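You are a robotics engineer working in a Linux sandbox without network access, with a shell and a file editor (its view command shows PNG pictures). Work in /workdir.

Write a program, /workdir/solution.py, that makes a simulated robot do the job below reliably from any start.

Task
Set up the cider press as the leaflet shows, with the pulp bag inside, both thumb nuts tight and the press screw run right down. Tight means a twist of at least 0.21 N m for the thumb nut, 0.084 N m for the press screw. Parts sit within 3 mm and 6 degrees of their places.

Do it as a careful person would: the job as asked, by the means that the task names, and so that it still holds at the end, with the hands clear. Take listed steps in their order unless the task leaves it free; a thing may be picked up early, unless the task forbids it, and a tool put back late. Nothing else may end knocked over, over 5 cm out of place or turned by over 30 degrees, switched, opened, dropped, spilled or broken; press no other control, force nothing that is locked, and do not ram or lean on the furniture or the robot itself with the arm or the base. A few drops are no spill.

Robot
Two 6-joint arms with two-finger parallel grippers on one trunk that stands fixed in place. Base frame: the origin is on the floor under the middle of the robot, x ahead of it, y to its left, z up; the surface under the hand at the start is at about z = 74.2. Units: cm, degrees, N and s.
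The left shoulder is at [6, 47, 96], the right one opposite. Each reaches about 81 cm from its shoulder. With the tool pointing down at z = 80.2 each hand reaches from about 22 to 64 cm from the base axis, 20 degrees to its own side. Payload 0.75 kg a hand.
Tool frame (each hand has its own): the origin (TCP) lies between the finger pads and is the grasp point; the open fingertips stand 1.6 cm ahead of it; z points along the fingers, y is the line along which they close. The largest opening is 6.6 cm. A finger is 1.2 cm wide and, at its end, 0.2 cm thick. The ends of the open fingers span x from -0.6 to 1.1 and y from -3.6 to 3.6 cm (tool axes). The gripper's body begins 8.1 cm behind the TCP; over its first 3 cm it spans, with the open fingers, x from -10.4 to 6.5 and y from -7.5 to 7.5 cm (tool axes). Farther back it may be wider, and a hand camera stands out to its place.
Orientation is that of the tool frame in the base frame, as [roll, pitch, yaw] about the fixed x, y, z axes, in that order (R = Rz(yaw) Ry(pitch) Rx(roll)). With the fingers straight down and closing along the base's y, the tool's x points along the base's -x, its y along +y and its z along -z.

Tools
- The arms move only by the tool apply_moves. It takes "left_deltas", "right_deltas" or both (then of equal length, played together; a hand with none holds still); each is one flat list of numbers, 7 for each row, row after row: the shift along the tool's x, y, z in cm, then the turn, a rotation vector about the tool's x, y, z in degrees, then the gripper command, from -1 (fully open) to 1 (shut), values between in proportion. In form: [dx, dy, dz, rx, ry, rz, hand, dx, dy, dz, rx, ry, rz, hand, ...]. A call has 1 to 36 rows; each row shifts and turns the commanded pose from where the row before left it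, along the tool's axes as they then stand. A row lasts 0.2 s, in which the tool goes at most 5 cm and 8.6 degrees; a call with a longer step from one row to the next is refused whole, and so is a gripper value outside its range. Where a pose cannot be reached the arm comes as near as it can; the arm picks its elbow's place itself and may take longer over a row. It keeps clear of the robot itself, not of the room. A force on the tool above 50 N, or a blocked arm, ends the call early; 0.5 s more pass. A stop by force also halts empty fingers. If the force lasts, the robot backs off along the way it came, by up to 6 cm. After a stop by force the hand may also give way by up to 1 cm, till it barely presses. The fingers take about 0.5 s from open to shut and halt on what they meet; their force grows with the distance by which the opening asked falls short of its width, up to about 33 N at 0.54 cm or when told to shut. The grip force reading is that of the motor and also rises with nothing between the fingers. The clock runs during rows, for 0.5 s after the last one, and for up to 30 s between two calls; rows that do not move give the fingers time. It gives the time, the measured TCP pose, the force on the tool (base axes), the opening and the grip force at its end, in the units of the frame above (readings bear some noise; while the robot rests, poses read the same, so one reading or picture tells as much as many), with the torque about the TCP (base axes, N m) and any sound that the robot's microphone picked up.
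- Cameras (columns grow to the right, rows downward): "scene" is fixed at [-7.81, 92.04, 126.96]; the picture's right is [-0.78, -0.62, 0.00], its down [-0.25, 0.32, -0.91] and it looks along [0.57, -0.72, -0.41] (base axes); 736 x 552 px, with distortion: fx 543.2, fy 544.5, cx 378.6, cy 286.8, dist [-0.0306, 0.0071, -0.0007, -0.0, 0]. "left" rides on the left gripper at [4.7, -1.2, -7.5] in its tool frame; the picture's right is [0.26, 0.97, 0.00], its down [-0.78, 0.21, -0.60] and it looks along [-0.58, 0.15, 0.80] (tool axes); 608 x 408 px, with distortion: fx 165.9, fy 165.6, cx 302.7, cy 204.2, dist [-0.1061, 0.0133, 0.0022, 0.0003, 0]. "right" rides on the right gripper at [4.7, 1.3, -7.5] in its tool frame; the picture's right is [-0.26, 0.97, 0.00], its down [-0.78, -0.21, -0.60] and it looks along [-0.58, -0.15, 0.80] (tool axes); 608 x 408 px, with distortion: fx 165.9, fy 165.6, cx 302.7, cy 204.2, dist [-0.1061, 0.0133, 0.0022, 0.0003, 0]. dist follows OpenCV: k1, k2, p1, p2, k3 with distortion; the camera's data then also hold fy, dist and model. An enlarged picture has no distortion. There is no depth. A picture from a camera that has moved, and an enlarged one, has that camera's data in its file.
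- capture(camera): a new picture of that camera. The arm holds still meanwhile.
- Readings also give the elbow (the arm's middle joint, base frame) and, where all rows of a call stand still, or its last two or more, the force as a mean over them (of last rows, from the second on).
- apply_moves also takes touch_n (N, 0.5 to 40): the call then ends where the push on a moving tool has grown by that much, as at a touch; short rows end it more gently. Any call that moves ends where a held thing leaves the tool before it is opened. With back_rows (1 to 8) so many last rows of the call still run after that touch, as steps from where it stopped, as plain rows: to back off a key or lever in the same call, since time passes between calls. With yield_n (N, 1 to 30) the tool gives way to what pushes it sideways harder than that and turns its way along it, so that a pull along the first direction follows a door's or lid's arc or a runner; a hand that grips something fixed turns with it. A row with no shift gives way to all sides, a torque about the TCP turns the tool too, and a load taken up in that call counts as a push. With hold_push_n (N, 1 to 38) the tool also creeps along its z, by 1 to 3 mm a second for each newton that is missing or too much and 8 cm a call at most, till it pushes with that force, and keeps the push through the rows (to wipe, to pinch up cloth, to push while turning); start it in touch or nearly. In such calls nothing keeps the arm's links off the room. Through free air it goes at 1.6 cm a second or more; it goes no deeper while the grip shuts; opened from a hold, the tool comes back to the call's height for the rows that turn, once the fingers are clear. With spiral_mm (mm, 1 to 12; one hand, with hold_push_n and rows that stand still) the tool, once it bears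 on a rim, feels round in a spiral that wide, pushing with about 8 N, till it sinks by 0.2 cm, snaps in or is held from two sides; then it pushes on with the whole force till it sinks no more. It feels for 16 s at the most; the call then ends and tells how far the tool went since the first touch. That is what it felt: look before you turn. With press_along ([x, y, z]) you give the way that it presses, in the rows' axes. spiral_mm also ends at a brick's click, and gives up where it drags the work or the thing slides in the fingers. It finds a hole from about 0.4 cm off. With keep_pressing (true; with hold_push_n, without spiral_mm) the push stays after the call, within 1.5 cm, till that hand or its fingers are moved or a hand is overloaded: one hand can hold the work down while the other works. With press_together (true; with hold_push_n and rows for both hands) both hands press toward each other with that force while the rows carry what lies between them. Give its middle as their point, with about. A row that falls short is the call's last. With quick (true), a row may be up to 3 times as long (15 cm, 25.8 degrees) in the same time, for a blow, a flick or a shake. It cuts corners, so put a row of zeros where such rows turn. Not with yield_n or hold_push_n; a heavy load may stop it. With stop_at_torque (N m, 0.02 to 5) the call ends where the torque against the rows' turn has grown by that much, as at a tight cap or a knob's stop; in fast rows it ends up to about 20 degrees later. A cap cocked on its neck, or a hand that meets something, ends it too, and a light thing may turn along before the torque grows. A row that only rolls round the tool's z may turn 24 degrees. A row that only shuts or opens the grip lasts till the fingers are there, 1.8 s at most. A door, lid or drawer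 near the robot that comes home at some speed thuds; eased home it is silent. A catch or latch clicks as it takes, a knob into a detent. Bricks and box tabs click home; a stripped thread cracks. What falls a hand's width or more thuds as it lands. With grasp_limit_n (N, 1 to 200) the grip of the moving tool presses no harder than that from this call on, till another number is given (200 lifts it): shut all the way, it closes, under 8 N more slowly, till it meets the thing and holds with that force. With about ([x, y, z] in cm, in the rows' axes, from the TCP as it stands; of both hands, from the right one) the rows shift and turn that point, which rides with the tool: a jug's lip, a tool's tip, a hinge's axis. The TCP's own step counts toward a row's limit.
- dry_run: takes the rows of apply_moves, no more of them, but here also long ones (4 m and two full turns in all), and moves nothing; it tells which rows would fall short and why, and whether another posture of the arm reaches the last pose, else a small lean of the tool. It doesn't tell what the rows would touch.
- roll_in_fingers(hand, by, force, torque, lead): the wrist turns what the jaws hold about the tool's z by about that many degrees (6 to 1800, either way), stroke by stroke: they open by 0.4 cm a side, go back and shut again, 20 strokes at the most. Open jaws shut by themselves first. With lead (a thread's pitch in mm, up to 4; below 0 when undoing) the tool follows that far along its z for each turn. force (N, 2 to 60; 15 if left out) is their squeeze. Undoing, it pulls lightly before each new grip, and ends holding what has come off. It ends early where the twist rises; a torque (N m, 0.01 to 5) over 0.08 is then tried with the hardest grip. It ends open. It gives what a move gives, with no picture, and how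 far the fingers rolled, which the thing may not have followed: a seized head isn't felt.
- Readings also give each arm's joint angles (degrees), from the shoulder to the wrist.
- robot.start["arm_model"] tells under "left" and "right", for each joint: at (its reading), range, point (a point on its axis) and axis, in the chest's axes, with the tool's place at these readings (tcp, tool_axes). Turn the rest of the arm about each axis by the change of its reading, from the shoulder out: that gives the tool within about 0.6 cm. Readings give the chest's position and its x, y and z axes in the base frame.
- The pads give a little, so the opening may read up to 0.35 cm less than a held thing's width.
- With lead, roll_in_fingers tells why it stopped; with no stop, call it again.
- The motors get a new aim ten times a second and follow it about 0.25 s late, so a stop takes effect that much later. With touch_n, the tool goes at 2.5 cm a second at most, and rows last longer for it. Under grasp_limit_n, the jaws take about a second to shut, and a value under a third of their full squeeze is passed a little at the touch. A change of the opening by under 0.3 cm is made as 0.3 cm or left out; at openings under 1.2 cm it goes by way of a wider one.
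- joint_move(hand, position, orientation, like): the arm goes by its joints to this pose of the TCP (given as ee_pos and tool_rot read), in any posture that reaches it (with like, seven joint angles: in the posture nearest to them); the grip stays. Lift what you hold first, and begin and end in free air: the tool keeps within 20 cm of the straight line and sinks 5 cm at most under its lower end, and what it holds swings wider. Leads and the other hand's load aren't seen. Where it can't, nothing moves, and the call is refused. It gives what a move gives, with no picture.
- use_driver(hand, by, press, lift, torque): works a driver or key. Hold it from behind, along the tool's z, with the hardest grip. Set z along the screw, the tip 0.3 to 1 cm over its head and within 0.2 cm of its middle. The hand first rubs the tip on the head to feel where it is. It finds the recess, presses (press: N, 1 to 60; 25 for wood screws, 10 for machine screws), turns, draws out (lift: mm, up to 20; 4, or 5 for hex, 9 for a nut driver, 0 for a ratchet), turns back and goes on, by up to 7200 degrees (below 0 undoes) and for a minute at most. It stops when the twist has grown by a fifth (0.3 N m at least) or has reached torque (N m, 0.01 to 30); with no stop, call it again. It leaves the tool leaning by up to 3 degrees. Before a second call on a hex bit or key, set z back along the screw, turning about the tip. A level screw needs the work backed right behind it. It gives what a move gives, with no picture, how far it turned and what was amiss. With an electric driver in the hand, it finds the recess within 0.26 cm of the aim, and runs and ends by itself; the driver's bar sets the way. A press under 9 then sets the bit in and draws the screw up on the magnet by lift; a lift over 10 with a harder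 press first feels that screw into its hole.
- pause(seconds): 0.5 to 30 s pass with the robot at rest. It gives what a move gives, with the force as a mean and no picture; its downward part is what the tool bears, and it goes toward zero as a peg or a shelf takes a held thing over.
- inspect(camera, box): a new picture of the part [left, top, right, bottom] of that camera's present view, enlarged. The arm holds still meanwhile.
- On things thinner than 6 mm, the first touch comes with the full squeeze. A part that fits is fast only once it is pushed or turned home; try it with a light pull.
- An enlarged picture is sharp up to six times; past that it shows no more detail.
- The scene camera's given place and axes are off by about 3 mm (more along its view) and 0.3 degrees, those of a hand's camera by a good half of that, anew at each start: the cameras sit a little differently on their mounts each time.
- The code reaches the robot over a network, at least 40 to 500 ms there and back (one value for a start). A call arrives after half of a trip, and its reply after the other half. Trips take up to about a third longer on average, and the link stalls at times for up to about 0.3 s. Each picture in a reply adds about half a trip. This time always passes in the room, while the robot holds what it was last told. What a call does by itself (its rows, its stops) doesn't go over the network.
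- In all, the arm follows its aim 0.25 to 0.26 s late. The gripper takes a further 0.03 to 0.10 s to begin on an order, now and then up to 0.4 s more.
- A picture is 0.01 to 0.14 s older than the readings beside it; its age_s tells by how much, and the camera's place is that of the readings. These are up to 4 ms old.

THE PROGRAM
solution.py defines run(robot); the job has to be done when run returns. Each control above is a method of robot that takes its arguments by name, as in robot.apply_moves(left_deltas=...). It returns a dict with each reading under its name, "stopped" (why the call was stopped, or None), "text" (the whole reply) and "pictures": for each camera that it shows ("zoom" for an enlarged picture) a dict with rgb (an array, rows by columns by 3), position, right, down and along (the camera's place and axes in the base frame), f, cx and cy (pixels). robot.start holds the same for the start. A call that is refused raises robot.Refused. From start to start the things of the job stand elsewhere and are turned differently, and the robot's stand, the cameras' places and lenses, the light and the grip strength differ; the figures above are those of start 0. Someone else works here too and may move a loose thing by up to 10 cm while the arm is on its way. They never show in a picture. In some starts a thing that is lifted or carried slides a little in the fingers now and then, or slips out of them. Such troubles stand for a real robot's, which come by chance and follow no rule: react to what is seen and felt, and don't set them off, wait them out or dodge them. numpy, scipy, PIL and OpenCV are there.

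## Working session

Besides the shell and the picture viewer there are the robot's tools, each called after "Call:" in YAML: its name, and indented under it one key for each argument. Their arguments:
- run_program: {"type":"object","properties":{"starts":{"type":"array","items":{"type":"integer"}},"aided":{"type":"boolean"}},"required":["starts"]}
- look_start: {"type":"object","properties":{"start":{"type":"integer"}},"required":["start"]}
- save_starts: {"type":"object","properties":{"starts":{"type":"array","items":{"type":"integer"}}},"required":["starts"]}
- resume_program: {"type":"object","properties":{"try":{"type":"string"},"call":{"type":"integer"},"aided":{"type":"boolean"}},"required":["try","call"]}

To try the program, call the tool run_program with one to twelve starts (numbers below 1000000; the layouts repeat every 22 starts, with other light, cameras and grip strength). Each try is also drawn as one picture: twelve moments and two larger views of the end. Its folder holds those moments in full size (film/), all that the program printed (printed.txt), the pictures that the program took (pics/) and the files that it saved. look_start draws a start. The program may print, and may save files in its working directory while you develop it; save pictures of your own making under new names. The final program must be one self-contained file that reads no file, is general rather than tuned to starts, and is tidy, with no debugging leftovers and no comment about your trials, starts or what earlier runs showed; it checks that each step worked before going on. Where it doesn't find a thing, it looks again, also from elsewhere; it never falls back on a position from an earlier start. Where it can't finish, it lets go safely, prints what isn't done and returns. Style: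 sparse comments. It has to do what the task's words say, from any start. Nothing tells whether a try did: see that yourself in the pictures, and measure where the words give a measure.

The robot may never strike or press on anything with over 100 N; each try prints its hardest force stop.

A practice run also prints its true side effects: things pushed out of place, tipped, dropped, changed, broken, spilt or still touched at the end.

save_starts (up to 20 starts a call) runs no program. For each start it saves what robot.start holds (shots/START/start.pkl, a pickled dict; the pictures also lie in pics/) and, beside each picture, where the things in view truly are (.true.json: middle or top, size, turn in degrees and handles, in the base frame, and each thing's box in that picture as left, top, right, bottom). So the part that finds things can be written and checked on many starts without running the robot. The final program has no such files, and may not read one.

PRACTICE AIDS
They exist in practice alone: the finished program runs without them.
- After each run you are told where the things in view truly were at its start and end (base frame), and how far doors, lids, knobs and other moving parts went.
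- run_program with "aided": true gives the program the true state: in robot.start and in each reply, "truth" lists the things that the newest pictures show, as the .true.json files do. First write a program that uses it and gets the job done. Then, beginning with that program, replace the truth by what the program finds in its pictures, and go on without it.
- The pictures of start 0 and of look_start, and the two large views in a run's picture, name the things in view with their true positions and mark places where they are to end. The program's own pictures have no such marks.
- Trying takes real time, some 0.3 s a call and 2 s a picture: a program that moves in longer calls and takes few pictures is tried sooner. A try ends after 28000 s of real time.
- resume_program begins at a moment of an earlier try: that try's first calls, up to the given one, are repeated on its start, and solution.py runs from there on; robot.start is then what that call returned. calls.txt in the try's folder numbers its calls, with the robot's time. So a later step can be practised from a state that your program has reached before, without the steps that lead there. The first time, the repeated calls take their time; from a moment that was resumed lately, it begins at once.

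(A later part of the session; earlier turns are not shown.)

```bash
cd /workdir && cat src/h_bench.py src/g_find.py
```

```text
# ---------------------------------------------------------------- moving, looking and handling

ON_TABLE = np.array([0.7, 0.7, 0.2, 0.4, 0.4, 4.0])
IN_HAND = np.array([0.15, 0.06, 0.15, 1.0, 1.5, 1.0])
ANYHOW = np.array([0.5, 0.5, 0.4, 7.0, 7.0, 7.0])
NUDGED = np.array([0.5, 0.5, 0.03, 0.05, 0.05, 2.0])
JOGGED = np.array([0.08, 0.08, 0.05, 0.03, 0.03, 0.4])
SEATED = np.array([0.08, 0.08, 0.08, 0.4, 0.4, 1.0])
ASKEW = np.array([0.25, 0.25, 0.3, 2.5, 2.5, 0.0])


def downward(p, tilt=0.0, way=0.0):
    return frame(rz(way) @ turn([0, 180 - tilt, 0]), p)


def about(limit, step):
    return sorted(range(-limit, limit + 1, step), key=abs)


def cells(P):
    """Where points lie on a chart of the table, 1 cm a cell."""
    return tuple(np.moveaxis(np.clip(np.round(P[..., :2]).astype(int) + [0, 70], 0, [99, 149]), -1, 0))


def distances(P):
    chart = np.ones((100, 150), np.uint8)
    chart[cells(P)] = 0
    return cv2.distanceTransform(chart, cv2.DIST_L2, 5)


def right_of(y):
    return np.mgrid[0:100, -70:y, 0:1].reshape(3, -1).T


class Bench:
    def __init__(self, robot):
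        self.belief = belief = Belief(74.2)
        self.left, self.right = Arm(robot, belief, "left"), Arm(robot, belief, "right")
        self.base = Part(belief, "base", base_solids(), 4.4, 180)
        self.rack = Part(belief, "rack", rack_solids(), 2.0, 180)
        self.staves = [Part(belief, "stave", stave_solids(), STAVE_LENGTH, 180, two_ended=True) for _ in SLOTS]
        self.hoop = Part(belief, "hoop", hoop_solids(), HOOP_HEIGHT)
        self.bag = Part(belief, "bag", bag_solids(), 9.6, heavy=True)
        self.plate = Part(belief, "plate", plate_solids(), 0.8)
        self.beam = Part(belief, "beam", beam_solids(), BEAM_HEIGHT, 180)
        self.nuts = [Part(belief, "nut", nut_solids(), NUT_HEIGHT, two_ended=True) for _ in range(2)]
        self.screw = Part(belief, "screw", screw_solids(), 1.3, 180)
        self.holder = Part(belief, "holder", holder_solids(), 3.73, 90)
        self.top, self.back, self.surveys = None, np.inf, 0

    table = property(lambda self: self.belief.table)
    scale = property(lambda self: self.belief.scale)

    def other(self, arm):
        return self.left if arm is self.right else self.right

    def aboard(self, carrier):
        return [part for part in self.belief.known if part.parent is carrier]

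    def clearance(self, arm, T, ignore=(), opening=None, sweep=(0,)):
        P = at(T, arm.shape(opening))
        P = np.concatenate([P + d for d in sweep])
        things = [part for part in self.belief.known if part.parent is not arm] + [self.other(arm)]
        x, y, z = P.T
        leaflet = np.maximum(self.back + 0.55 * (z - self.table) - x, 14 - y) + 1
        deck, shoulders = np.maximum(x - 18.2, z - 83.4), np.hypot(x - 6, np.abs(y) - 47) - 8
        return min(np.min([z - self.table + 0.55, x - 3, leaflet, deck, shoulders]),
                   *(thing.distance(P) for thing in things if thing not in ignore))

    def merit(self, arm, T, ignore=(), opening=None):
        """0 for a pose with room to come and go, falling below -10 for one that is out of reach or touches something."""
        q = arm.joints_for(T)
        spare = arm.room(q)
        if spare < 0:
            return spare - 100
        clear = self.clearance(arm, T, ignore, opening, (0, 3 * UP, 8 * UP, -5 * T[:3, 2]))
        return 20 * min(clear - 0.5, 0) + min(clear - 2, 0) + min(spare - 20, 0) / 10 - abs(q[5]) / 150

    def way_up(self, arm, T):
        """The step, a centimetre high, by which the hand best rises from T."""
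        def clear(way):
            return min(self.clearance(arm, T, sweep=[k * way for k in (3, 6, 9, 13)]), 2.5) - norm(flat(way))

        return UP if clear(UP) > 2 else max([UP, *(UP + circle(0.4, 8))], key=clear)

    def routes(self, arm, ends, like):
        """Ways up, across and down: first the direct ones, from the lowest on, then those that swerve."""
        (start, _, _), (T, _, _) = ends
        low, high = sorted((start[2, 3], T[2, 3]))
        for aside in (None, *circle(8, 6)):
            for level in (*np.arange(low, high - 3, 7), *(high + np.array([0, 4, 8, 12, 17, 23]))):
                A, B = (arm.within(moved(E, (level - E[2, 3]) * up)) if level > E[2, 3] else E for E, _, up in ends)
                path = [arm.q] + (arm.line(A) if norm(A[:3, 3] - start[:3, 3]) > 0.5 else [])
                q = arm.joints_for(B, like)
                if aside is not None:
                    middle = (path[-1] + q) / 2
                    path += arm.arc(arm.joints_for(arm.within(moved(arm.pose(middle), aside)), middle), path[-1])
                path += arm.arc(q, path[-1])
                path += arm.line(T, start=q) if norm(B[:3, 3] - T[:3, 3]) > 0.5 else []
                if all(np.abs(a - b).max() < 30 or a[4] * b[4] < 0 for a, b in zip(path, path[1:])):
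                    yield 0.01 * max(level - high, 0) + 0.3 * (aside is not None), path

    def travel(self, arm, T, like=None):
        """Goes to T by the lowest way that keeps clear of everything."""
        ends = [(E, self.clearance(arm, E), self.way_up(arm, E)) for E in (arm.pose(), T)]
        best = (-0.85, None)
        for cost, path in self.routes(arm, ends, arm.joints_for(T, like)) if ends[1][1] > 0 else ():
            rooms = [arm.room(q, wrist=-90) for q in path]
            worst = min(0, min(rooms) - min(2, rooms[0], rooms[-1]))
            for pose in map(arm.pose, path[1:]):
                if worst - cost <= best[0]:
                    break
                wanted = min(3.0, *(0.8 * clear - 0.2 + norm((pose - E)[:3, 3] * [0.35, 0.35, 0.1]) for E, clear, _ in ends))
                worst = min(worst, (self.clearance(arm, pose) - wanted) / max(wanted, 0.5))
            best = max(best, (worst - cost, path), key=lambda choice: choice[0])
            if worst >= 0 and best[1] is path or cost >= 0.3 > -best[0]:
                break
        if best[1] is None:
            raise Trouble(f"no clear way for the {arm.side} arm")
        if best[0] < -0.3: log("tight way", best[0])
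        if arm.follow(best[1][1:]):
            raise Trouble(f"the {arm.side} arm was stopped")

    def park(self, arm, aside=35):
        T = downward([26, aside * np.sign(arm.shoulder[1]), self.table + 34], 0, -90 * (aside < 35))
        if arm.off(T) > 3:
            self.travel(arm, T)

    def calibrate(self):
        """Finds the base and learns each arm's errors from a round of looks at it."""
        belief, base = self.belief, self.base
        self.park(self.right)
        for arm, side in ((self.left, 1), (self.right, -1)):
            self.travel(arm, downward([36, 3 + 6 * side, 106], 28, -12 * side))
            if not base.known:
                self.find_base(arm)
            spread, views = belief.P.copy(), []
            for distance, tilt, swerve, roll in ((42, 30, 0, 0), (36, 28, 0, 25), (34, 30, 30, 65), (34, 30, -30, 10),
                                                 (32, 20, -20, -50), (32, 15, 0, -95), (34, 42, 15, -20)):
                self.travel(arm, arm.lookout(base.point(z=5), distance, tilt, swerve * side, roll * side))
                views.append((arm.picture(at(base.pose(), circle(11, 8, 4)), 12), arm.q))
                belief.best_fit(arm, views[-1][0], [base], arm.offsets, about(8 * (len(views) < 3), 4))
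            belief.P, shares = spread, []
            for view, arm.q in views:
                belief.fade(arm.flex, 0.4, arm.FLEX)
                shares.append(belief.observe(arm, view, [base])[base])
            if np.median(shares) < 0.6:
                raise Trouble("the base does not show clearly")
            self.park(arm)

    def find_base(self, arm):
        for _ in range(3):
            sight = Sight(arm, arm.picture())
            score, T = sight.candidates(self.base, BENCH, 1)[0]
            if score > 0.7:
                self.base.put(None, T, [3, 3, 0.01, 0.05, 0.05, 6])
                if self.belief.best_fit(arm, sight.view, [self.base], self.base.slot, range(0, 180, 12)) > 0.6:
                    return
            self.base.known = False
            self.travel(arm, moved(arm.pose(), [0, 14 if arm.pose()[1, 3] < 12 else -26, 0]))
        raise Trouble("the base is not to be seen")

    def survey(self):
        """Wide pictures of the whole table, each time from other places."""
        sights, jog = [], 4 * bool(self.surveys) * bearing(130 * self.surveys)
        self.surveys += 1
        for arm, side in ((self.right, -1), (self.left, 1)):
            self.park(self.other(arm))
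            for x, y, tilt in ((32, 10, 8), (50, 16, 38), (52, 36, 38), (31, 40, 6)):
                self.travel(arm, arm.within(downward(jog + [x, y * side, self.table + 31], tilt)))
                sights.append(Sight(arm, arm.picture()))
        return sights

    def scout(self, point):
        """The arm that is to look at this point, with the other one out of its way."""
        arm = self.left if point[1] > -6 else self.right
        if self.other(arm).pose()[1, 3] * np.sign(arm.shoulder[1]) > -28:
            self.park(self.other(arm))
        return arm

    def viewpoint(self, arm, part):
        middle = part.body().mean(0)
        size = np.linalg.norm(part.body() - middle, axis=1).max()
        poses = [arm.lookout(middle, 17 + 1.2 * size + back, tilt, swerve)
                 for back in (0, 6, 12) for tilt, swerve in ((12, 0), (22, 50), (22, -50))]
        seen = [np.mean(first_hit(self.belief.placed(arm)[:-2], at(T, arm.lens[:3, 3]), part.body() - at(T, arm.lens[:3, 3]))[2]
                        == self.belief.known.index(part)) for T in poses]
        merits = [self.merit(arm, T) + 4 * share - 0.1 * k for k, (T, share) in enumerate(zip(poses, seen))]
        return poses[int(np.argmax(merits))]

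    def confirm(self, arm, part, T):
        """Looks closely at where the part seems to lie, and keeps it there if it does."""
        belief = self.belief
        self.lay(part, T)
        viewpoint, part.known = self.viewpoint(arm, part), False
        if self.merit(arm, viewpoint) < -8:
            return False
        self.travel(arm, viewpoint)
        x, P, part.known = belief.x.copy(), belief.P.copy(), True
        view = arm.picture(part.body(), 16)
        share = belief.best_fit(arm, view, [part], part.slot, about(90, 6) if part is self.base else about(8 * (part.period > 0), 4))
        view.T = arm.camera()
        likeness = min(Sight(arm, view).likeness(arm, parts) for parts in [[part]] + [self.aboard(part)] * (part is self.rack) if parts)
        log("confirm", part.name, part.point(), share, likeness)
        if share < 0.45 or share + 2 * min(likeness, 0.25) < 1:
            belief.x, belief.P, part.known = x, P, False
        return part.known

    def lay(self, part, T):
        """Takes the part to lie at T on the table."""
        if part is self.screw or not any(np.allclose(T[2], rest[2], atol=0.01) for rest in part.rests()):
            part.put(None, T, ANYHOW)
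        else:
            part.put(None, T, ON_TABLE * [1, 1, 1, 1, 1, part.period > 0 or abs(T[2, 2]) < 0.9])

    def pick_out(self, part, sights, zone=BENCH):
        """Tries the likeliest places for the part in the sights."""
        found = sorted((c for sight in sights for c in sight.candidates(part, zone)), key=lambda c: -c[0])
        tried = []
        for score, T in found:
            on_table = self.top[cells(T[:3, 3] + circle(np.ptp(part.points[:, 0]) / 2 + 4, 24))].mean() > 0.4
            if score > 0.6 and on_table and len(tried) < 7 and all(norm(T[:3, 3] - p) > 2.5 for p in tried):
                tried.append(T[:3, 3])
                log("candidate", part.name, score)
                if self.confirm(self.scout(T[:3, 3]), part, T):
                    for sight in sights:
                        sight.cover([(part.solids, part.pose(), self.scale)])
                    return True
        return False

    def guesses(self, part, sights, zone, height, step):
        """Poses for a part that may have fallen, by its colour in the sights; the likeliest first."""
        P = np.stack(np.meshgrid(*(np.arange(*ends, step) for ends in (*zone.T, (-0.2, height))), indexing="ij"), -1)
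        volume = np.mean([sight.odds(part.solids[0].material, P + self.table * UP) for sight in sights], 0)
        volume[cv2.dilate(self.top, np.ones((5, 5)))[cells(P)] == 0] = -0.5
        found = [c for rest in part.rests() for c in likely_poses(part, volume, P[0, 0, 0], step, rest)]
        found = sorted(found + likely_poses(part, volume, P[0, 0, 0], step, count=4), key=lambda c: -c[0])
        log("guesses", [round(s, 2) for s, _ in found])
        return [T for score, T in found if score > found[0][0] - 0.3]

    def trial(self, arm, part, T, sights):
        """Fits the part to all the sights from T on; gives the shares of its edges and colours that agree."""
        belief, q, results = self.belief, arm.q, []
        self.lay(part, T)
        for sight in sights + sights[:1]:
            arm.q = sight.q
            belief.fade(arm.flex, 0.5, arm.FLEX)
            share = belief.observe(arm, sight.view, [part], 0.35)[part]
            results.append((share, sight.likeness(arm, [part, *self.aboard(part)])))
        arm.q = q
        log("trial", part.name, part.body().mean(0), part.pose()[2, :3], np.round(results, 2).T.tolist())
        return np.mean(sorted(results[1:])[-3:], 0)

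    def search(self, part, middle, hints=()):
        """Looks from several sides for the part near this point; tells whether it is found."""
        belief, arm, sights = self.belief, self.scout(middle), []
        ground = flat(middle) + (self.table + 2) * UP
        if not arm.load():
            arm.grip = -1.0
        for tilt, swerve in ((8, 0), (32, 75), (38, 0), (32, -75)):
            poses = [arm.lookout(ground, distance, tilt, swerve, -0.6 * swerve) for distance in (32, 38, 44)]
            T = next((T for T in poses if self.clearance(arm, T) > 3 and arm.spare(T) > 3), None)
            if T is not None:
                self.travel(arm, T)
                sights.append(Sight(arm, arm.picture(ground + circle(16, 8))))
        zone = middle[:2] + [[-20, -20], [20, 20]]
        poses = [moved(T, -self.table * UP) for T in hints]
        if part not in self.staves:
            poses += [sight.candidates(part, zone, 1)[0][1] for sight in sights]
        if part not in (self.screw, self.hoop, self.base, self.rack):
            poses += self.guesses(part, sights, zone, 19, 0.5)
        x, P = belief.x, belief.P
        best = (0, x, P, part.parent, part.start, False)
        for k, T in enumerate(poses):
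            belief.x, belief.P = x.copy(), P.copy()
            share, likeness = self.trial(arm, part, T, sights)
            score = share + likeness + 0.08 * (k < len(hints))
            if share > 0.45 and (likeness > 0.25 or share > 0.8) and score > best[0]:
                best = (score, belief.x, belief.P, None, part.start, True)
        _, belief.x, belief.P, part.parent, part.start, part.known = best
        log("search", part.name, best[0], part.body().mean(0), part.pose()[2, :3])
        return part.known

    def find_again(self, part, hints=()):
        """Looks for a part that is not where it was: first around that place, then all over the table."""
        if self.search(part, part.body().mean(0), [part.pose(), *hints]):
            return
        sights, tried = self.survey(), []
        if part not in self.staves and self.pick_out(part, sights):
            return
        for T in self.guesses(part, sights, BENCH, 9, 0.7):
            middle = part.body(T).mean(0)
            if len(tried) < 3 and all(norm(middle - p) > 8 for p in tried):
                tried.append(middle)
                if self.search(part, middle):
                    return
        raise Trouble(f"the {part.name} is not to be found")

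    def find_kit(self):
        sights = self.survey()
        P = np.mgrid[0:100, -70:80, 0:1][..., 0].transpose(1, 2, 0) + self.table * UP
        self.top = np.uint8(cv2.blur(np.float32(sum(sight.table_votes(P) for sight in sights)), (3, 3)) > 0)
        for stave, slot in zip(self.staves, SLOTS):
            stave.put(self.rack, stave.sized(slot), [0.08, 0.08, 0.05, 1.0, 1.0, 1.5])
        for part in (self.beam, self.plate, self.hoop, self.bag, *self.nuts, self.rack, self.screw):
            if not part.known and not self.pick_out(part, sights):
                raise Trouble(f"the {part.name} is not to be found")
        self.pick_out(self.holder, sights, self.screw.point()[:2] + [[-18, -18], [18, 18]])
        self.chart_table(self.top)
        self.park(self.right)

    def chart_table(self, light):
        """Charts the free table: light, of a piece with where the kit lies, and short of the leaflet behind it."""
        known = np.concatenate([part.body()[:, 1::-1] for part in self.belief.known]) + [70, 0]
        outline = cv2.convexHull(np.int32(known.round()))
        self.back = max(part.body()[:, 0].max() for part in (self.hoop, self.bag, self.plate)) + 2
        light[int(self.back):, 84:] = 0
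        light = cv2.morphologyEx(cv2.fillConvexPoly(light, outline, 1), cv2.MORPH_OPEN, np.ones((7, 7)))
        pieces = cv2.connectedComponents(light)[1]
        self.top = cv2.fillConvexPoly(np.uint8(pieces == pieces[cells(self.base.point())]), outline, 1)

    def on_top(self, P):
        """Whether the table is under all these points."""
        return bool(self.top[cells(P)].all())


# ---------------------------------------------------------------- finding things

# Mean and spread of log brightness, log red/green and log green/blue, against the table's colour.
COLOURS = {NOTHING: ([-0.1, 0, 0], [0.3, 0.025, 0.05]), DARK: ([-1.4, -0.38, 0.13], [0.6, 0.13, 0.1]),
           RED: ([-0.75, 0.65, 0.05], [0.4, 0.2, 0.2]), WOOD: ([-0.7, 0.19, 0.3], [0.4, 0.08, 0.13]),
           CLOTH: ([-0.3, 0.05, 0.2], [0.25, 0.05, 0.1]), RACK: ([-1.4, 0.21, 0.14], [0.5, 0.08, 0.13]),
           BRASS: ([-0.5, 0.19, 0.85], [0.45, 0.12, 0.35]), STEEL: ([-0.25, -0.06, -0.09], [0.45, 0.05, 0.07]),
           UNKNOWN: ([-1, 0, 0], [1.2, 0.3, 0.3])}
BENCH = np.array([[18.0, -60.0], [82.0, 68.0]])


class Sight:
    """A view with what fills it: the open table, known things or the hands."""

    def __init__(self, arm, view):
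        self.view, self.table, self.q, self.placed = view, arm.belief.table, arm.q, arm.belief.placed(arm)
        grid = np.mgrid[2:view.size[1]:5, 2:view.size[0]:5][::-1].transpose(1, 2, 0)
        uv = grid.reshape(-1, 2)
        self.rays, self.open = view.rays(uv), np.ones(grid.shape[:2], np.float32)
        self.cover(self.placed)
        ground = view.on_level(uv, self.table)[:, :2]
        bare = (self.open.ravel() > 0) & np.all((ground > BENCH[0] + 8) & (ground < BENCH[1] - 8), 1)
        self.soft = cv2.blur(view.rgb, (3, 3))
        rgb = self.soft[uv[:, 1], uv[:, 0]][bare if bare.sum() > 50 else slice(None)] + 4.0
        rgb = rgb[rgb.sum(1) >= 0.7 * np.percentile(rgb.sum(1), 80)]
        burnt, self.white = rgb.max(1) > 254, np.median(rgb, 0)
        if 20 < (~burnt).sum() < burnt.sum():
            self.white = unit(np.median(rgb[~burnt], 0)) * norm(self.white) * (0.85 + 0.3 * burnt.mean())

    def cover(self, placed):
        self.open *= first_hit(placed, self.view.T[:3, 3], self.rays)[2].reshape(self.open.shape) < 0

    def open_at(self, P, uv):
        ahead = (P - self.view.T[:3, 3]) @ self.view.T[:3, 2] > 8
        return ahead & (self.view.sample(self.open, (uv - 2) / 5) > 0.99)

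    def table_votes(self, P):
        """1 where these points look like the bare table, -1 where they don't, 0 where they aren't seen."""
        uv = self.view.project(P)
        light = self.view.sample(self.soft, uv).sum(-1) > 0.55 * self.white.sum()
        return self.open_at(P, uv) * np.where(light, 1, -1)

    def evidence(self, uv):
        """For each material, how likely it is that these pixels show it."""
        r, g, b = np.moveaxis(np.log((self.view.sample(self.soft, uv) + 4.0) / self.white), -1, 0)
        colour = np.stack([(r + g + b) / 3, r - g, g - b], -1).astype(np.float32)
        odds = {material: (1 + (((colour - np.float32(mean)) / np.float32(spread)) ** 2).sum(-1) / 6) ** -4.5 / np.prod(spread)
                for material, (mean, spread) in COLOURS.items()}
        total = sum(odds.values())
        return {material: np.float32(o / total) for material, o in odds.items()}

    def odds(self, material, P):
        """From -1 to 1: how much these points look like the material rather than like what is known there."""
        view, eye = self.view, self.view.T[:3, 3]
        uv = np.mgrid[0:view.size[1]:2, 0:view.size[0]:2][::-1].transpose(1, 2, 0)
        far, known, _ = (a.reshape(uv.shape[:2]) for a in first_hit(self.placed, eye, view.rays(uv)))
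        evidence = self.evidence(uv)
        rival = evidence[UNKNOWN] + sum(e * (known == m) for m, e in evidence.items())
        uv = view.project(P) / 2
        seen = view.sample(np.float32(np.minimum(far, 200)), uv) > np.linalg.norm(P - eye, axis=-1)
        return np.where(seen, view.sample((evidence[material] - rival) / (evidence[material] + rival), uv), -0.25)

    def likeness(self, arm, parts):
        """How well the colours agree with the parts standing where they are believed to."""
        uv = self.view.project(np.concatenate([part.body() for part in parts]))
        uv = uv[self.view.inside(uv)]
        if len(uv) < 10:
            return 0.0
        _, material, owner = first_hit(arm.belief.placed(arm), self.view.T[:3, 3], self.view.rays(uv))
        evidence, own = self.evidence(uv), np.isin(owner, [arm.belief.known.index(part) for part in parts])
        hits = [evidence[m][own & (material == m)] for m in set(material[own]) & set(COLOURS) - {UNKNOWN}]
        return float(np.concatenate(hits).mean()) if hits else 0.0

    def candidates(self, part, zone, count=3):
        """The best poses for the part, by its outline and colours in the picture redrawn from above."""
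        scale = part.belief.scale
        z, density = self.table + part.level * scale, 3.0
        rest = part.rests()[0]
        size = np.linalg.norm(part.body(rest)[:, :2], axis=1).max() + 1.5
        xs, ys = (np.arange(zone[0][k] - size, zone[1][k] + size, 1 / density) for k in (0, 1))
        P = np.stack([*np.meshgrid(xs, ys), np.full((len(ys), len(xs)), z)], -1)
        uv = self.view.project(P)
        clear = np.float32(self.open_at(P, uv))
        chart = View(dict(rgb=self.view.sample(self.view.rgb, uv), f=400 * density, cx=len(xs) // 2, cy=len(ys) // 2,
                          right=[1, 0, 0], down=[0, 1, 0], along=UP, position=[0, 0, -400]))
        evidence = {m: e * clear for m, e in self.evidence(uv).items()}
        clear = cv2.erode(clear, np.ones((3, 3)))
        edges, faces = self.template(part, rest, size)
        reach = int(size * density) + 1
        best, best_yaw = np.zeros((2, len(ys) - 2 * reach, len(xs) - 2 * reach), np.float32)
        for yaw in np.arange(0, (part.period or 1) if rest[2, 2] > 0.9 else 360, min(90 / size, 10)):
            R = rz(yaw)[:2, :2]
            marks = [(p, chart.edge_map(round((way + yaw) / 22.5), sign, 1, clear), 1 / len(edges)) for p, way, sign in edges]
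            score = np.zeros_like(best)
            for p, image, weight in marks + [(p, evidence[material], weight) for p, material, weight in faces]:
                u, v = np.round(R @ p * density).astype(int) + reach
                score += np.float32(weight) * image[v:v + best.shape[0], u:u + best.shape[1]]
            best_yaw[score > best], best = yaw, np.maximum(score, best)
        found = []
        for _ in range(count):
            _, score, _, (u, v) = cv2.minMaxLoc(best)
            found.append((score, frame(rz(best_yaw[v, u]), [xs[u + reach], ys[v + reach], 0]) @ rest))
            cv2.circle(best, (u, v), int(0.6 * size * density), 0, -1)
        return found

    @staticmethod
    def template(part, rest, size):
        """Edges (place, direction, sign) and faces (place, material, weight) of the part seen from above."""
        scale = part.belief.scale
        placed, eye = [(part.solids, rest, scale)], np.array([0, 0, 400.0])
        above = View(dict(rgb=np.zeros((300, 300, 3), np.uint8), f=3200, cx=150, cy=150,
                          right=[1, 0, 0], down=[0, -1, 0], along=-UP, position=eye))
        trace = Trace(above, placed, 0, 3)
        P = at(rest, trace.p * scale)
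        level = np.flatnonzero(np.abs(P[:, 2] - part.level * scale) < 1.5)
        edges = [(P[i, :2], -heading(trace.normal[i]), int(trace.sign[i])) for i in level[::len(level) // 60 + 1]]
        P = np.random.default_rng(0).uniform(-size, size, (3000, 3)) * [1, 1, 0]
        P = P[np.linalg.norm(P, axis=1) < size]
        far, material, owner = first_hit(placed, eye, (P - eye) / 400)
        on = np.flatnonzero(np.isin(material, list(COLOURS)) & (np.abs(400 - far - part.level * scale) < 3.5))[:60]
        away = np.linalg.norm(P[:, None] - P[owner >= 0][:400], axis=2).min(1)
        around = np.flatnonzero((owner < 0) & (away > 0.8) & (away < 2.2))[:30]
        main = np.bincount(material[on]).argmax()
        return edges, ([(P[i, :2], material[i], 1 / len(on)) for i in on]
                       + [(P[i, :2], main, -0.7 / len(around)) for i in around])


def likely_poses(part, volume, corner, step, rest=None, count=2):
    """Unlike poses in which the part best fills a volume of odds: resting thus on the table, or anyhow."""
    random, scale = np.random.default_rng(0), part.belief.scale
    middle = part.points.mean(0) * scale
    points = 0.85 * (random.permutation(part.points)[:60] * scale - middle)

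    def score(R, p):
        P = points @ R.transpose(0, 2, 1) + p[:, None]
        return map_coordinates(volume, ((P - corner) / step).T, order=1, cval=-2).mean(0) - 0.01 * P[..., 2].min(1)

    seeds = random.choice(np.argsort(volume, None)[-1500:], 6000)
    if rest is None:
        R, free = Rotation.from_quat(random.normal(size=(6000, 4))).as_matrix(), np.ones(6)
    else:
        R, free = Rotation.from_rotvec(random.uniform(0, 2 * np.pi, (6000, 1)) * UP).as_matrix() @ rest[:3, :3], [1, 1, 0, 0, 0, 1]
    p = np.transpose(np.unravel_index(seeds, volume.shape)) * step + corner - np.einsum("nij,nj->ni", R, random.choice(points, 6000))
    if rest is not None:
        p[:, 2] = at(rest, middle)[2]
    best = score(R, p)
    for size, kept in zip(np.geomspace(1.2, 0.12, 150), np.geomspace(500, 60, 150)):
        order = np.argsort(-best)[:int(kept)]
        R, p, best = R[order], p[order], best[order]
        d = random.normal(0, size, (len(p), 6)) * free * (random.random((len(p), 6)) < 0.6)
        turned, shifted = Rotation.from_rotvec(0.3 * d[:, 3:]).as_matrix() @ R, p + d[:, :3]
        new = score(turned, shifted)
        R[new > best], p[new > best], best = turned[new > best], shifted[new > best], np.maximum(new, best)
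    found = []
    for k in np.argsort(-best):
        T = frame(R[k], p[k] - R[k] @ middle)
        if len(found) < count and all(max(part.distance([P], E) for P in part.body(T)[::3]) > 0.4 for _, E in found):
            found.append((best[k], T))
    return found
```

```bash
cd /workdir && cat src/i_hands.py | head -c 29000
```

```text
class Grip:
    """A hold on a part: the point between the pads, how far ahead of the TCP it lies, and the hand's axes."""

    def __init__(self, point, width, tilt=0.0, ahead=0.0, way=0.0, play=1.8, lie=np.eye(3), lean=0.0, skew=0.0,
                 favour=0.0):
        self.point, self.width, self.ahead, self.play = point, width, ahead, play
        self.axes = lie.T @ downward(point, tilt, way)[:3, :3]
        self.lean = shift(z=ahead) @ frame(turn([lean, 0, 0] + skew * downward(point, tilt)[2, :3])) @ shift(z=-ahead)
        self.cost = tilt / 25 + abs(lean) / 3 + abs(skew) / 10 - favour

    def pose(self, scale):
        return frame(self.axes, np.multiply(self.point, scale)) @ shift(z=-self.ahead) @ self.lean

    def way_back(self, T):
        across = (T @ inv(self.lean))[:3, 1]
        return -T[:3, 2] if T[2, 2] > -0.52 else unit(UP - across * across[2])

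    def opening(self, scale):
        return min(self.width * scale + self.play, 6.6)


def low_grip(y, floor, width, tilt, favour=0.0):
    """A grip whose fingertips just clear the floor."""
    return Grip((0, y, floor + 0.25 + 0.6 * np.cos(tilt * RAD) + np.sin(tilt * RAD)), width, tilt, 1.05, favour=favour)


def cross_grips(rest, points, axis, width, tilts=(0, 15, 30, 45, 56)):
    """Grips from above across a limb, along this axis, of a part that rests thus."""
    return [Grip(at(inv(rest), [x, y, max(z, low_grip(0, 0, 0, tilt).point[2])]), width, tilt, 1.05,
                 heading(rest[:3, axis]) + way, 1.3 + abs(skew) / 12, rest[:3, :3], skew=skew)
            for x, y, z in at(rest, points) for tilt in tilts for way in (0, 180) for skew in about(28 * (tilt > 40), 28)]


TILTS = (0, 15, 30)
# The grips by which the left hand fits each part, and all those by which a hand can take it.
GRIPS = {"stave": [Grip((0, 0, STAVE_LENGTH - 0.3), 0.96, 15, way=180, play=2.0)],
         "hoop": [low_grip(y, 0.75, 1.65, tilt) for tilt in TILTS for y in (-5.6, 5.6)],
         "bag": [low_grip(0, 9.7, 1.9, tilt, tilt / 7) for tilt in (*TILTS, 42, 52)],
         "plate": [low_grip(0, 0.85, 4.4, tilt) for tilt in TILTS],
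         "beam": [low_grip(0, 0, 2.92, tilt) for tilt in TILTS]
         + [Grip((0, 0, 1.15), 2.92, ahead=1.05, play=1.2, lean=lean) for lean in (-11, 11)],
         "nut": [low_grip(0, 0.15, 2.9, 0)],
         "screw": [Grip((0, 0, 0), 2.68, ahead=0.8)]}
HANDLES = {"stave": GRIPS["stave"] + [Grip((0, 0, STAVE_LENGTH - 6.5), 0.96, 62, play=2.0, favour=6)]
           + [Grip((0, 0, STAVE_LENGTH - 0.9), width, tilt, 1.05, way, 1.3, favour=-1.5)
              for width, way in ((0.96, 0), (2.5, 90)) for tilt in (-18, 0, 18)]
           + [grip for rest, width in zip(RESTS["stave"], (2.5, 0.96))
              for grip in cross_grips(rest, [(0, 0, z) for z in (4.5, 2.6, 1.0)], 2, width)],
           "hoop": GRIPS["hoop"] + cross_grips(RESTS["hoop"][1], [(0, 6.33, 0.6)], 0, 0.25, TILTS),
           "bag": GRIPS["bag"],
           "plate": GRIPS["plate"] + [low_grip(0, 0.85, 4.4, 45)],
           "beam": GRIPS["beam"] + [grip for rest, width in zip(RESTS["beam"], (2.92, 1.5, 2.92))
                                    for grip in cross_grips(rest, [(-7, 0, 0.75), (7, 0, 0.75)], 0, width, (25, 45))],
           "nut": [low_grip(0, 0, 2.9, tilt) for tilt in (*TILTS, 40, 52)],
           "screw": [grip for spin in (-7, 7) for points, axis, width in (([(0, 0, z) for z in (-6, -7.5, -8.7)], 2, 1.22),
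                                                                          ([(x, 0, 0) for x in (-3.1, 3.1)], 0, 0.8))
                     for grip in cross_grips(lying(85, 0, spin, 1.34), points, axis, width)]}


class Hands(Bench):
    def best_turn(self, arm, part, T, G, opening, rise=3.0, ignore=(), roll=None, step=0):
        """Merit of the best of the part's like turns at T, for a hand that holds it at G, and that turn."""
        best = (-1000, -1000, np.eye(4))
        for like in part.likes(step):
            E = T @ like @ G
            if E[2, 2] < -0.25:
                merit = self.merit(arm, E, (part, *ignore), opening) + min(arm.spare(moved(E, rise * UP)) - 5, 0)
                merit -= 0 if roll is None else abs(arm.joints_for(E)[5] - roll) / 3
                strain = 0.3 * part.heavy * norm(flat(at(E, [0, 0, -arm.links[2]]) - arm.shoulder))
                best = max(best, (merit - strain, merit, like), key=lambda choice: choice[0])
        return best[1:]

    def rate(self, arm, part, T, grip):
        return self.best_turn(arm, part, T, grip.pose(self.scale), grip.opening(self.scale), ignore=self.belief.arms)[0]

    def plan_grip(self, arm, part, grips, goal=None, rise=3.0):
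        """The best grip for taking the part from where it is and setting it at the goal, and the merit of taking it."""
        best = (-np.inf, -np.inf, None)
        for grip in sorted(grips, key=lambda grip: grip.cost):
            if best[0] > -1.5 - grip.cost:
                break
            merit = self.rate(arm, part, part.pose(), grip)
            score = merit - grip.cost + 3 * min(merit + 5, 0)
            if goal is not None and score > best[0]:
                score += self.best_turn(arm, part, goal, grip.pose(self.scale), grip.width + 0.8, rise, self.belief.arms)[0]
            best = max(best, (score, merit, grip), key=lambda choice: choice[0])
        return best[1:]

    def close_in(self, arm, T, point=(0, 0, 0), tolerance=0.1, way=UP):
        """Comes down to T in shrinking steps, until the point of the hand is over its place."""
        arm.glide(moved(T, 0.6 * way), 1.5)
        for _ in range(6):
            arm.glide(T, 1.0)
            miss = at(T, point) - at(arm.pose(), point)
            log("close_in", miss, gap(arm.pose(), T)[3:])
            if norm(miss - 0.7 * way * (miss @ way)) < tolerance:
                break

    def shut_on(self, arm, part, width):
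        arm.fingers(0)
        log("grip", part.name, arm.opening, width * self.scale)
        if not -0.65 < arm.opening - width * self.scale < (0.6 if part is self.bag else 0.35):
            raise Trouble(f"the {arm.side} hand missed the {part.name}")
        arm.held = arm.opening

    def attach(self, arm, part, grip):
        """Shuts the hand on the part, which the pads centre."""
        self.shut_on(arm, part, grip.width)
        G = grip.pose(self.scale) @ inv(grip.lean)
        slip, across = gap(G, inv(part.pose()) @ arm.pose()), G[:3, 1]
        slip = np.r_[slip[:3] - across * (slip[:3] @ across), across * (slip[3:] @ across)]
        part.put(arm, inv(nudge(G, slip)), IN_HAND)

    def sight(self, arm, part, doubt=NUDGED, marks=()):
        """Checks from where the hand is that the part, and what carries it, is still there."""
        parts = [part, *marks] + [part.parent] * isinstance(part.parent, Part)
        parts[-1].doubt(doubt * [1, 1, 1, 1, 1, parts[-1].period > 0])
        shares = self.belief.observe(arm, arm.picture(part.body(), 20), parts, 0.45)
        if shares[part] < 0.45:
            lost = parts[-1] if shares[parts[-1]] < 0.45 else part
            lost.known = False
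            raise Trouble(f"the {lost.name} is not where it was")

    def pick(self, arm, part, grip):
        G, opening = grip.pose(self.scale), grip.opening(self.scale)
        merit, like = self.best_turn(arm, part, part.pose(), G, opening)
        if merit < -12:
            raise Trouble(f"the {arm.side} hand cannot get at the {part.name}")
        part.relabel(like)
        arm.grip, way = 1 - opening / 3.3, grip.way_back(part.pose() @ G)
        posture = arm.joints_for(part.pose() @ G)
        for back in [5 * way + 7 * UP] * (part.parent is self.rack and arm is self.right) + [5 * way]:
            self.travel(arm, arm.within(moved(part.pose() @ G, back)), posture)
            self.sight(arm, part)
        self.close_in(arm, moved(part.pose() @ G, 2.2 * way), tolerance=0.2, way=way)
        self.sight(arm, part, JOGGED)
        self.close_in(arm, part.pose() @ G, (0, 0, 1), 0.12, way)
        if arm.off(part.pose() @ G) > 0.7:
            raise Trouble(f"the {arm.side} hand does not get down to the {part.name}")
        on_table = part.body()[:, 2].min() < self.table + 0.5
        self.attach(arm, part, grip)
        if part.heavy and on_table:
            self.draw_in(arm)
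        way = self.way_up(arm, arm.pose()) if on_table else UP
        lift = next((k for k in (3.5, 7, 10) if self.clearance(arm, moved(arm.pose(), k * way)) > 0.3), 13)
        arm.glide(arm.within(moved(arm.pose(), lift * way)), 1.2)

    def draw_in(self, arm):
        """Slides a heavy load toward the shoulder, which cannot raise it at full stretch."""
        T, home = moved(arm.pose(), 0.8 * UP), flat(arm.shoulder - arm.pose()[:3, 3])
        steps = [k * bearing(heading(home) + a) for a in about(60, 15) for k in (3, 6, 9, 12)]
        free = [d for d in steps if arm.spare(moved(T, d)) > 3 and self.clearance(arm, T, sweep=np.linspace(0, d, 6)[1:]) > 1]
        if free and norm(home) > 52:
            arm.glide(moved(T, min(free, key=lambda d: max(norm(home - d), 50) + 0.05 * norm(d))), 2.0)

    def let_go(self, arm, part, parent, sigma, play=0.8, rise=4.0):
        ground = shift(z=self.table) if parent is None else parent.pose()
        part.put(parent, inv(ground) @ part.pose(), sigma)
        arm.fingers(arm.held + play)
        arm.glide(arm.within(moved(arm.pose(), rise * UP)), 1.5)

    def check_hold(self, arm, part, marks=(), points=None):
        """Looks at a held part, with the marks beside it, and follows it if it has slid in the fingers."""
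        belief, T, rocks = self.belief, part.local(), part is self.hoop
        part.doubt(IN_HAND * [1, 1, 1, 1 + 1.5 * rocks, 1, 1])
        x, P = belief.x.copy(), belief.P.copy()
        share, *others = belief.observe(arm, arm.picture(part.body() if points is None else points, 14), [part, *marks]).values()
        if marks and max(others) < 0.4:
            self.base.known = False
            raise Trouble("the base is not where it was")
        if share < (0.75 if rocks else 0.62):
            first = (share + 0.08, belief.x, belief.P)
            belief.x, belief.P = x, P
            part.doubt(3 * IN_HAND)
            guesses = [gap(T, frame(turn([b, a, 0])) @ T) for a in about(40, 8) for b in about(8 * rocks, 8)]
            share = belief.best_fit(arm, arm.picture(part.body(), 45), [part, *marks], part.slot, guesses)
            log("slid", part.name, first[0] - 0.08, share, gap(T, part.local()))
            share, belief.x, belief.P = max(first, (share, belief.x, belief.P), key=lambda fit: fit[0])
        if share < 0.4:
            raise Trouble(f"the {part.name} does not show in the {part.parent.side} hand")

    def lower(self, arm, part, goal, depth, marks=(), push=0.4, foot=(0, 0, 0), roll=None, rim=0.0):
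        """Lowers the held part to goal(), a seat this deep; gives how far it stayed above it.

        A shallow seat that seems to be missed is compared with its rim, which is felt that far aside."""
        twist = self.best_turn(arm, part, goal(), inv(part.local()), arm.held + 0.8, depth + 1.5, (), roll, 5 * bool(roll))[1]

        def hand(height, aside=0):
            return moved(goal() @ twist @ inv(part.local()), height * UP + aside)

        def sink(height, aside=0, **options):
            arm.glide(hand(height, aside), 0.5, free=False, **options)
            return (at(part.pose(), foot) - at(goal() @ twist, foot))[2]

        self.travel(arm, arm.within(hand(depth + 2.0)))
        mouth, stuck = depth - 0.45 if depth else np.inf, False
        for attempt, aside in enumerate([0, 0, *circle(0.16, 4), *circle(0.3, 4) @ rz(45)]):
            self.base.doubt(JOGGED)
            for height, tolerance in ((1.1, 0.3), (0.4, 0.08)):
                self.check_hold(arm, part, marks, np.r_[part.body(), part.body(goal())])
                self.close_in(arm, hand(depth + height, aside), at(part.local(), foot), tolerance)
            short = sink(max(depth - 0.9, -push), aside)
            log("lower", part.name, attempt, short, depth, gap(arm.pose(), hand(short)), arm.force)
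            if short < mouth:
                if short > 1.2:
                    short = sink(0.6, touch_n=12)
                if short < 1.8 and depth > 0.9 - push:
                    short = sink(-push)
                log("seated", part.name, short, gap(arm.pose(), hand(short)), arm.force)
                if short < 0.6 or stuck:
                    return short
                stuck = True
            arm.glide(hand(depth + 1.1), 1.0)
            if rim and not attempt:
                aside = rim * arm.pose()[:3, 1]
                self.close_in(arm, hand(depth + 0.4, aside), at(part.local(), foot), 0.15)
                mouth = sink(depth - 0.9, aside) - 0.25
                log("rim", mouth + 0.25, arm.force)
                arm.glide(hand(depth + 1.1, aside), 1.0)
        raise Trouble(f"the {part.name} does not go in")

    def set_down(self, arm, part, spot):
        self.lower(arm, part, lambda: shift(z=self.table) @ spot, 0, push=0.25)
        self.let_go(arm, part, None, ON_TABLE)
        self.lay(part, spot)
        self.sight(arm, part, JOGGED)

    def apart(self, H, G):
        """The room between two hands that hold a part at H and G."""
        P = at(inv(H) @ G, self.left.shape(4))
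        return min(solid.distance(P).min() + (solid not in BODY) for solid in BODY + OPEN_FINGERS)

    def passing(self, part):
        """The grips from which the left hand can take the part over."""
        holds = [like @ grip.pose(self.scale) for like in part.likes() for grip in GRIPS[part.name]]
        return [grip for grip in self.handles(part) if any(self.apart(grip.pose(self.scale), G) > 1.5 for G in holds)]

    def handles(self, part):
        """The grips that touch the part with the pads alone."""
        return [grip for grip in HANDLES[part.name] if grip in GRIPS[part.name]
                or part.distance(at(grip.pose(self.scale), self.left.shape(grip.width * self.scale + 0.5)), np.eye(4)) > 0]

    def meeting(self, part):
        """Where both hands have room to hold the part that is in the right one, its like turn and the left's grip."""
        left, right = self.left, self.right
        holds = [(min(self.apart(inv(part.local() @ like), grip.pose(self.scale)) - 2, 0), like, grip)
                 for grip in GRIPS[part.name] for like in part.likes()]
        edge, choices, best = cv2.distanceTransform(self.top, cv2.DIST_L2, 5), [], (-30, None)
        for room, like, grip in sorted(holds, key=lambda hold: -hold[0])[:4]:
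            H, G = inv(part.local() @ like), grip.pose(self.scale)
            for lean, x, y, way in product((0, 15, 30, 50, 70, 90), (25, 30, 35), (-3, 3), (75, 100)):
                R = rz(way) @ turn([0, lean, 0]) @ rz(-heading(H[:3, 2]))
                T = frame(R, [x, y, self.table + 30] - R @ G[:3, 3])
                spare = min(room, left.spare(T @ G @ shift(z=-6)) - 4, right.spare(T @ H @ shift(z=-7)))
                swing = angle(part.pose()[:3, :3] @ like[:3, 2], T[:3, 2])
                choices.append((10 * spare - swing / 30 + 0.2 * min(edge[cells(T[:3, 3])] - 12, 0), T, like, grip, H, G))
        for merit, T, like, grip, H, G in sorted(choices, key=lambda choice: -choice[0]):
            if merit > best[0]:
                merit += self.merit(right, T @ H, [left]) + self.merit(left, T @ G, [right, part])
                best = max(best, (merit, (T, like, grip)), key=lambda choice: choice[0])
        if best[1] is None:
            raise Trouble(f"the {part.name} cannot be handed over")
        return best[1]

    def hand_over(self, part):
        """The right hand holds the part at a place between the arms, and the left grips it there."""
        left, right = self.left, self.right
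        place, like, grip = self.meeting(part)
        part.relabel(like)
        G, left.grip = grip.pose(self.scale), 1 - grip.opening(self.scale) / 3.3
        self.park(left, 16 if part.name in ("stave", "screw") else 35)
        self.travel(right, place @ inv(part.local()))
        self.travel(left, part.pose() @ G @ shift(z=-5.5))
        part.doubt(IN_HAND * 1.7)
        for back in (2.6, 0):
            self.check_hold(left, part)
            T = part.pose() @ G @ shift(z=-back)
            self.close_in(left, T, tolerance=0.3 if back else 0.12, way=UP if T[2, 2] < -0.8 else -T[:3, 2])
        self.attach(left, part, grip)
        right.fingers(right.held + 2.2)
        right.glide(right.pose() @ shift(z=-7))
        self.travel(right, max((moved(right.pose(), [0, -10, z]) for z in (0, 4, 8)), key=lambda T: min(self.clearance(right, T), 3)))

    def spot_for(self, part, user, wanted, barred=np.inf):
        """An arm and its grips to lay the part on a free place from which the user takes it by a wanted grip, and that place."""
        if part.parent in self.belief.arms:
            G = inv(part.local())
            movers = [(part.parent, [Grip(G[:3, 3] / self.scale, part.parent.held, play=0.8, lie=turn([0, 180, 0]) @ G[:3, :3].T)])]
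        else:
            movers = [(arm, [grip for grip in self.handles(part) if self.rate(arm, part, part.pose(), grip) > -6])
                      for arm in (user, self.other(user))]
        others = np.concatenate([p.body() for p in self.belief.known if p is not part])
        edge = cv2.distanceTransform(self.top, cv2.DIST_L2, 5)
        room, away = np.minimum(np.minimum(distances(others) - 2.2, barred - 2.5), edge - 2), distances(part.body())
        grid = np.mgrid[24:70, -55:65, 0:1].reshape(3, -1).T
        spare = np.array([user.stretch(p + (self.table + 3) * UP) for p in grid])

        def tilt(rest, grip):
            return min(angle((rest @ like @ grip.pose(1))[:3, 2], -UP) for like in part.likes(90 * (not part.period)))

        for rest in part.rests():
            takes = [grip for grip in wanted if tilt(rest, grip) < 65]
            able = [(arm, [grip for grip in grips if tilt(rest, grip) < 70]) for arm, grips in movers]
            choices, tried = [], []
            for a in range(0, 360, 360 if rest[2, 2] ** 2 > 0.9 and not part.period else 30) if takes else ():
                T = frame(rz(heading(part.pose()[:3, 0]) + a)) @ rest
                T = moved(T, -flat(part.body(T).mean(0)))
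                under = cells(grid[:, None] + part.body(T))
                least = room[under].min(1)
                cost = away[under].max(1) - 3 * np.minimum(least, 2.5) - 1.2 * np.minimum(spare, 4)
                good = (least >= 0) & (spare > 1 - max(tilt(rest, grip) for grip in takes) / 4) & (spare < 30)
                choices += [(c, a % 180 if rest[2, 2] > 0.9 else a, p, T) for c, p in zip(cost[good], grid[good])]
            for _, a, p, T in sorted(choices, key=lambda choice: choice[0]):
                if len(tried) < 40 and all(a != b or norm(p - q) > 2.5 for b, q in tried):
                    tried.append((a, p))
                    goal = moved(T, p + self.table * UP)
                    for arm, grips in able:
                        if self.can_hold(arm, part, goal, grips) and self.can_hold(user, part, goal, takes):
                            return arm, part, moved(T, p), grips
        return None

    def can_hold(self, arm, part, T, grips):
        return any(self.rate(arm, part, T, grip) > -4.5 for grip in grips)

    def shift_part(self, arm, part, spot, grips):
        self.park(self.other(arm))
        if part.parent is not arm:
            self.pick(arm, part, self.plan_grip(arm, part, grips, moved(spot, self.table * UP))[1])
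        self.set_down(arm, part, spot)

    def fetch(self, part, goal, rise=3.0):
        """Gets the part into the left hand: at once, from the right hand, or after laying it in a better place."""
        left, right, wanted = self.left, self.right, GRIPS[part.name]
        if not part.known:
            self.find_again(part, [goal])
        for _ in range(6):
            if part.parent is right:
                self.hand_over(part)
            if part.parent is left:
                return
            arm, (merit, grip) = left, self.plan_grip(left, part, wanted, goal, rise)
            passing = self.passing(part) if merit < -5.5 else []
            other = self.plan_grip(right, part, passing)
            if other[0] > merit:
                arm, (merit, grip) = right, other
            move = merit < -5.5 and (self.spot_for(part, left, wanted) or self.spot_for(part, right, passing)
                                     or self.spot_for(part, right if part is self.screw else left, self.handles(part)))
            log("fetch", part.name, arm.side, merit, bool(move))
            if move:
                self.shift_part(*move)
            elif merit > -12:
                self.park(self.other(arm), 16 if arm is right and part.point()[1] < -12 else 35)
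                self.pick(arm, part, grip)
            else:
                break
        raise Trouble(f"no hand can get at the {part.name}")

    def towed(self, hitch, way):
        """The base's poses, centimetre by centimetre, while its ring is drawn along a line at this bearing."""
        front, back = (flat(self.base.point(*r * bearing(hitch))) for r in (RING, -RING))
        for _ in range(36):
            along = unit(front - back) * RING * self.scale
            yield frame(rz(heading(along) - hitch), front - along + self.table * UP)
            front, back = front + bearing(way), front - 2 * along

    def ring_hold(self, T, hitch, flip):
        """The left hand on the ring of a base at T, leaning as far as its reach demands."""
        tip = at(T, (RING * bearing(hitch) + 3.0 * UP) * self.scale)
        for lean in range(0, 36, 2):
            R = turn(lean * bearing(heading(tip - self.left.shoulder) - 90)) @ T[:3, :3]
            E = frame(R, tip) @ downward((0, 0, 1.65), 0, hitch + flip)
            if self.left.spare(moved(E, 3 * UP)) > 6:
                break
        return E

    def tows(self, lack):
        """Ways to draw the base until nothing lacks, the cheapest first, with the parts that must make way."""
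        costs = {self.plate: 1.5, self.hoop: 2, self.beam: 2, self.bag: 2, **dict.fromkeys(self.nuts, 1)}
        things = [p for p in self.aboard(None) if p is not self.base]
        home, now, found = heading(self.left.shoulder - self.base.point()), distances(self.base.body()), []
        for hitch in (-126, -90, -54, 54, 90, 126):
            facing = heading(self.base.pose()[:3, 0]) + hitch
            for way in facing + np.arange(-50, 51, 10) if abs(wrap(facing - home)) < 75 else ():
                track = list(self.towed(hitch, way))
                end = next((k for k, T in enumerate(track) if lack(T) < -0.8), None)
                if not end:
                    continue
                swept = np.concatenate([self.base.body(T) for T in track[1:end + 1]])
                lane = distances(swept)
                blockers = [p for p in things if lane[cells(p.body())].min() < min(2.2, now[cells(p.body())].min())]
                if self.on_top(swept) and all(p in costs for p in blockers):
                    found += [(sum(costs[p] for p in moving) + end / 15 + abs(way - facing) / 40, hitch, track[:end + 1], moving, swept)
                              for moving in (blockers, blockers + [self.bag])[:1 + (self.bag in set(things) - set(blockers))]]
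        return sorted(found, key=lambda tow: tow[0])

    def plan_tow(self, lack):
        left, base = self.left, self.base
        aboard = [base, self.right] + self.aboard(base)
        for _, hitch, track, blockers, swept in self.tows(lack):
            choices = []
            for flip in (-90, 90):
                poses = [self.ring_hold(T, hitch, flip) for T in track[::3] + track[-1:]]
                own = min(base.distance(at(E, BODY_CLOUD), T) for E, T in zip(poses, track[::3] + track[-1:]))
                choices.append((min(self.merit(left, E, aboard + blockers, 3.2) for E in poses) + 20 * min(own - 1.2, 0),
                                flip, np.concatenate([at(E, BODY_CLOUD) for E in poses])))
            merit, flip, hand = max(choices, key=lambda choice: choice[0])
            if merit < -5:
                continue
            moves, places = [], {part: part.start for part in blockers}
            for part in sorted(blockers, key=lambda p: -np.ptp(p.points[:, :2])):
                barred = np.r_[swept, hand[hand[:, 2] < part.body()[:, 2].max() + 2.5], right_of(0)]
                move = self.spot_for(part, left, GRIPS[part.name], distances(barred))
                if move is None:
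                    break
                moves.append(move)
                part.start = move[2]
            for part, start in places.items():
                part.start = start
            if len(moves) == len(blockers):
                return hitch, flip, track, moves
        raise Trouble("the base cannot be brought within reach")

    def draw(self, hitch, flip, track):
        """Draws the base along the track by its ring, with as much force as it turns out to need."""
        left, base = self.left, self.base
        poses = [self.ring_hold(T, hitch, flip) for T in track]
        way, pull, press, done = unit(flat(gap(poses[0], poses[-1]))), 18.0, 4.0, 0
        for end in (*range(1, len(poses) - 1, 2), len(poses) - 1):
            force = pull * way - (press + 0.5 * pull * np.tan(angle(poses[end][:3, 2], -UP) * RAD)) * UP
            stopped = left.follow([left.pulling(E, force) for E in poses[done:end + 1]], free=False)
            lag, rise = gap(left.pose(), poses[end])[:3] @ np.c_[way, -UP]
            log("towed", end, pull, lag, left.force, left.opening, gap(left.pose(), poses[end])[2:])
            pull, press, done = np.clip(pull + 12 * lag, 0, 42), np.clip(press + 8 * rise, 0, 16), end
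            if stopped or lag > 3:
                break
        base.put(None, moved(track[done], -self.table * UP), [1.5, 1.5, 0.1, 0.2, 0.2, 5])
        left.glide(left.pose(), 1.0, free=False)
        return track[:done + 1]

    def tow(self, lack):
        """Draws the base toward the left arm until lack(its pose) is gone."""
        left, base = self.left, self.base
        for _ in range(12):
            if lack(base.pose()) <= 0.5:
                return
            hitch, flip, track, moves = self.plan_tow(lack)
            log("tow", hitch, len(track), track[-1][:3, 3], flip, [(m[0].side, m[1].name, m[2][:2, 3]) for m in moves])
            for move in moves:
                self.shift_part(*move)
            self.park(self.right)
            left.fingers(3.2)
            self.travel(left, self.viewpoint(left, base))
            self.sight(left, base)
            if norm(base.point() - track[0][:3, 3]) > 1.5:
                continue
            self.travel(left, moved(self.ring_hold(base.pose(), hitch, flip), 3.5 * UP))
            self.sight(left, base)
            self.close_in(left, moved(self.ring_hold(base.pose(), hitch, flip), 2.3 * UP), tolerance=0.2)
            self.close_in(left, self.ring_hold(base.pose(), hitch, flip), tolerance=0.25)
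            left.fingers(0)
            log("rim", left.opening)
            track = self.draw(hitch, flip, track)
            left.fingers(3.2)
            left.glide(left.within(moved(left.pose(), 4 * UP)), 1.5)
            left.glide(left.within(moved(left.pose(), 15 * UP)))
            self.travel(left, self.viewpoint(left, base))
            guesses = [gap(track[-1], T @ frame(rz(a))) for T in track[::-3] for a in about(16, 8)]
            self.belief.best_fit(left, left.picture(np.r_[base.body(), base.body(track[0])], 10), [base], base.slot, guesses)
            self.sight(left, base, JOGGED)
            log("base at", base.point(), heading(base.pose()[:3, 0]), heading(track[-1][:3, 0]), lack(base.pose()))
        raise Trouble("the base does not come within reach")
```

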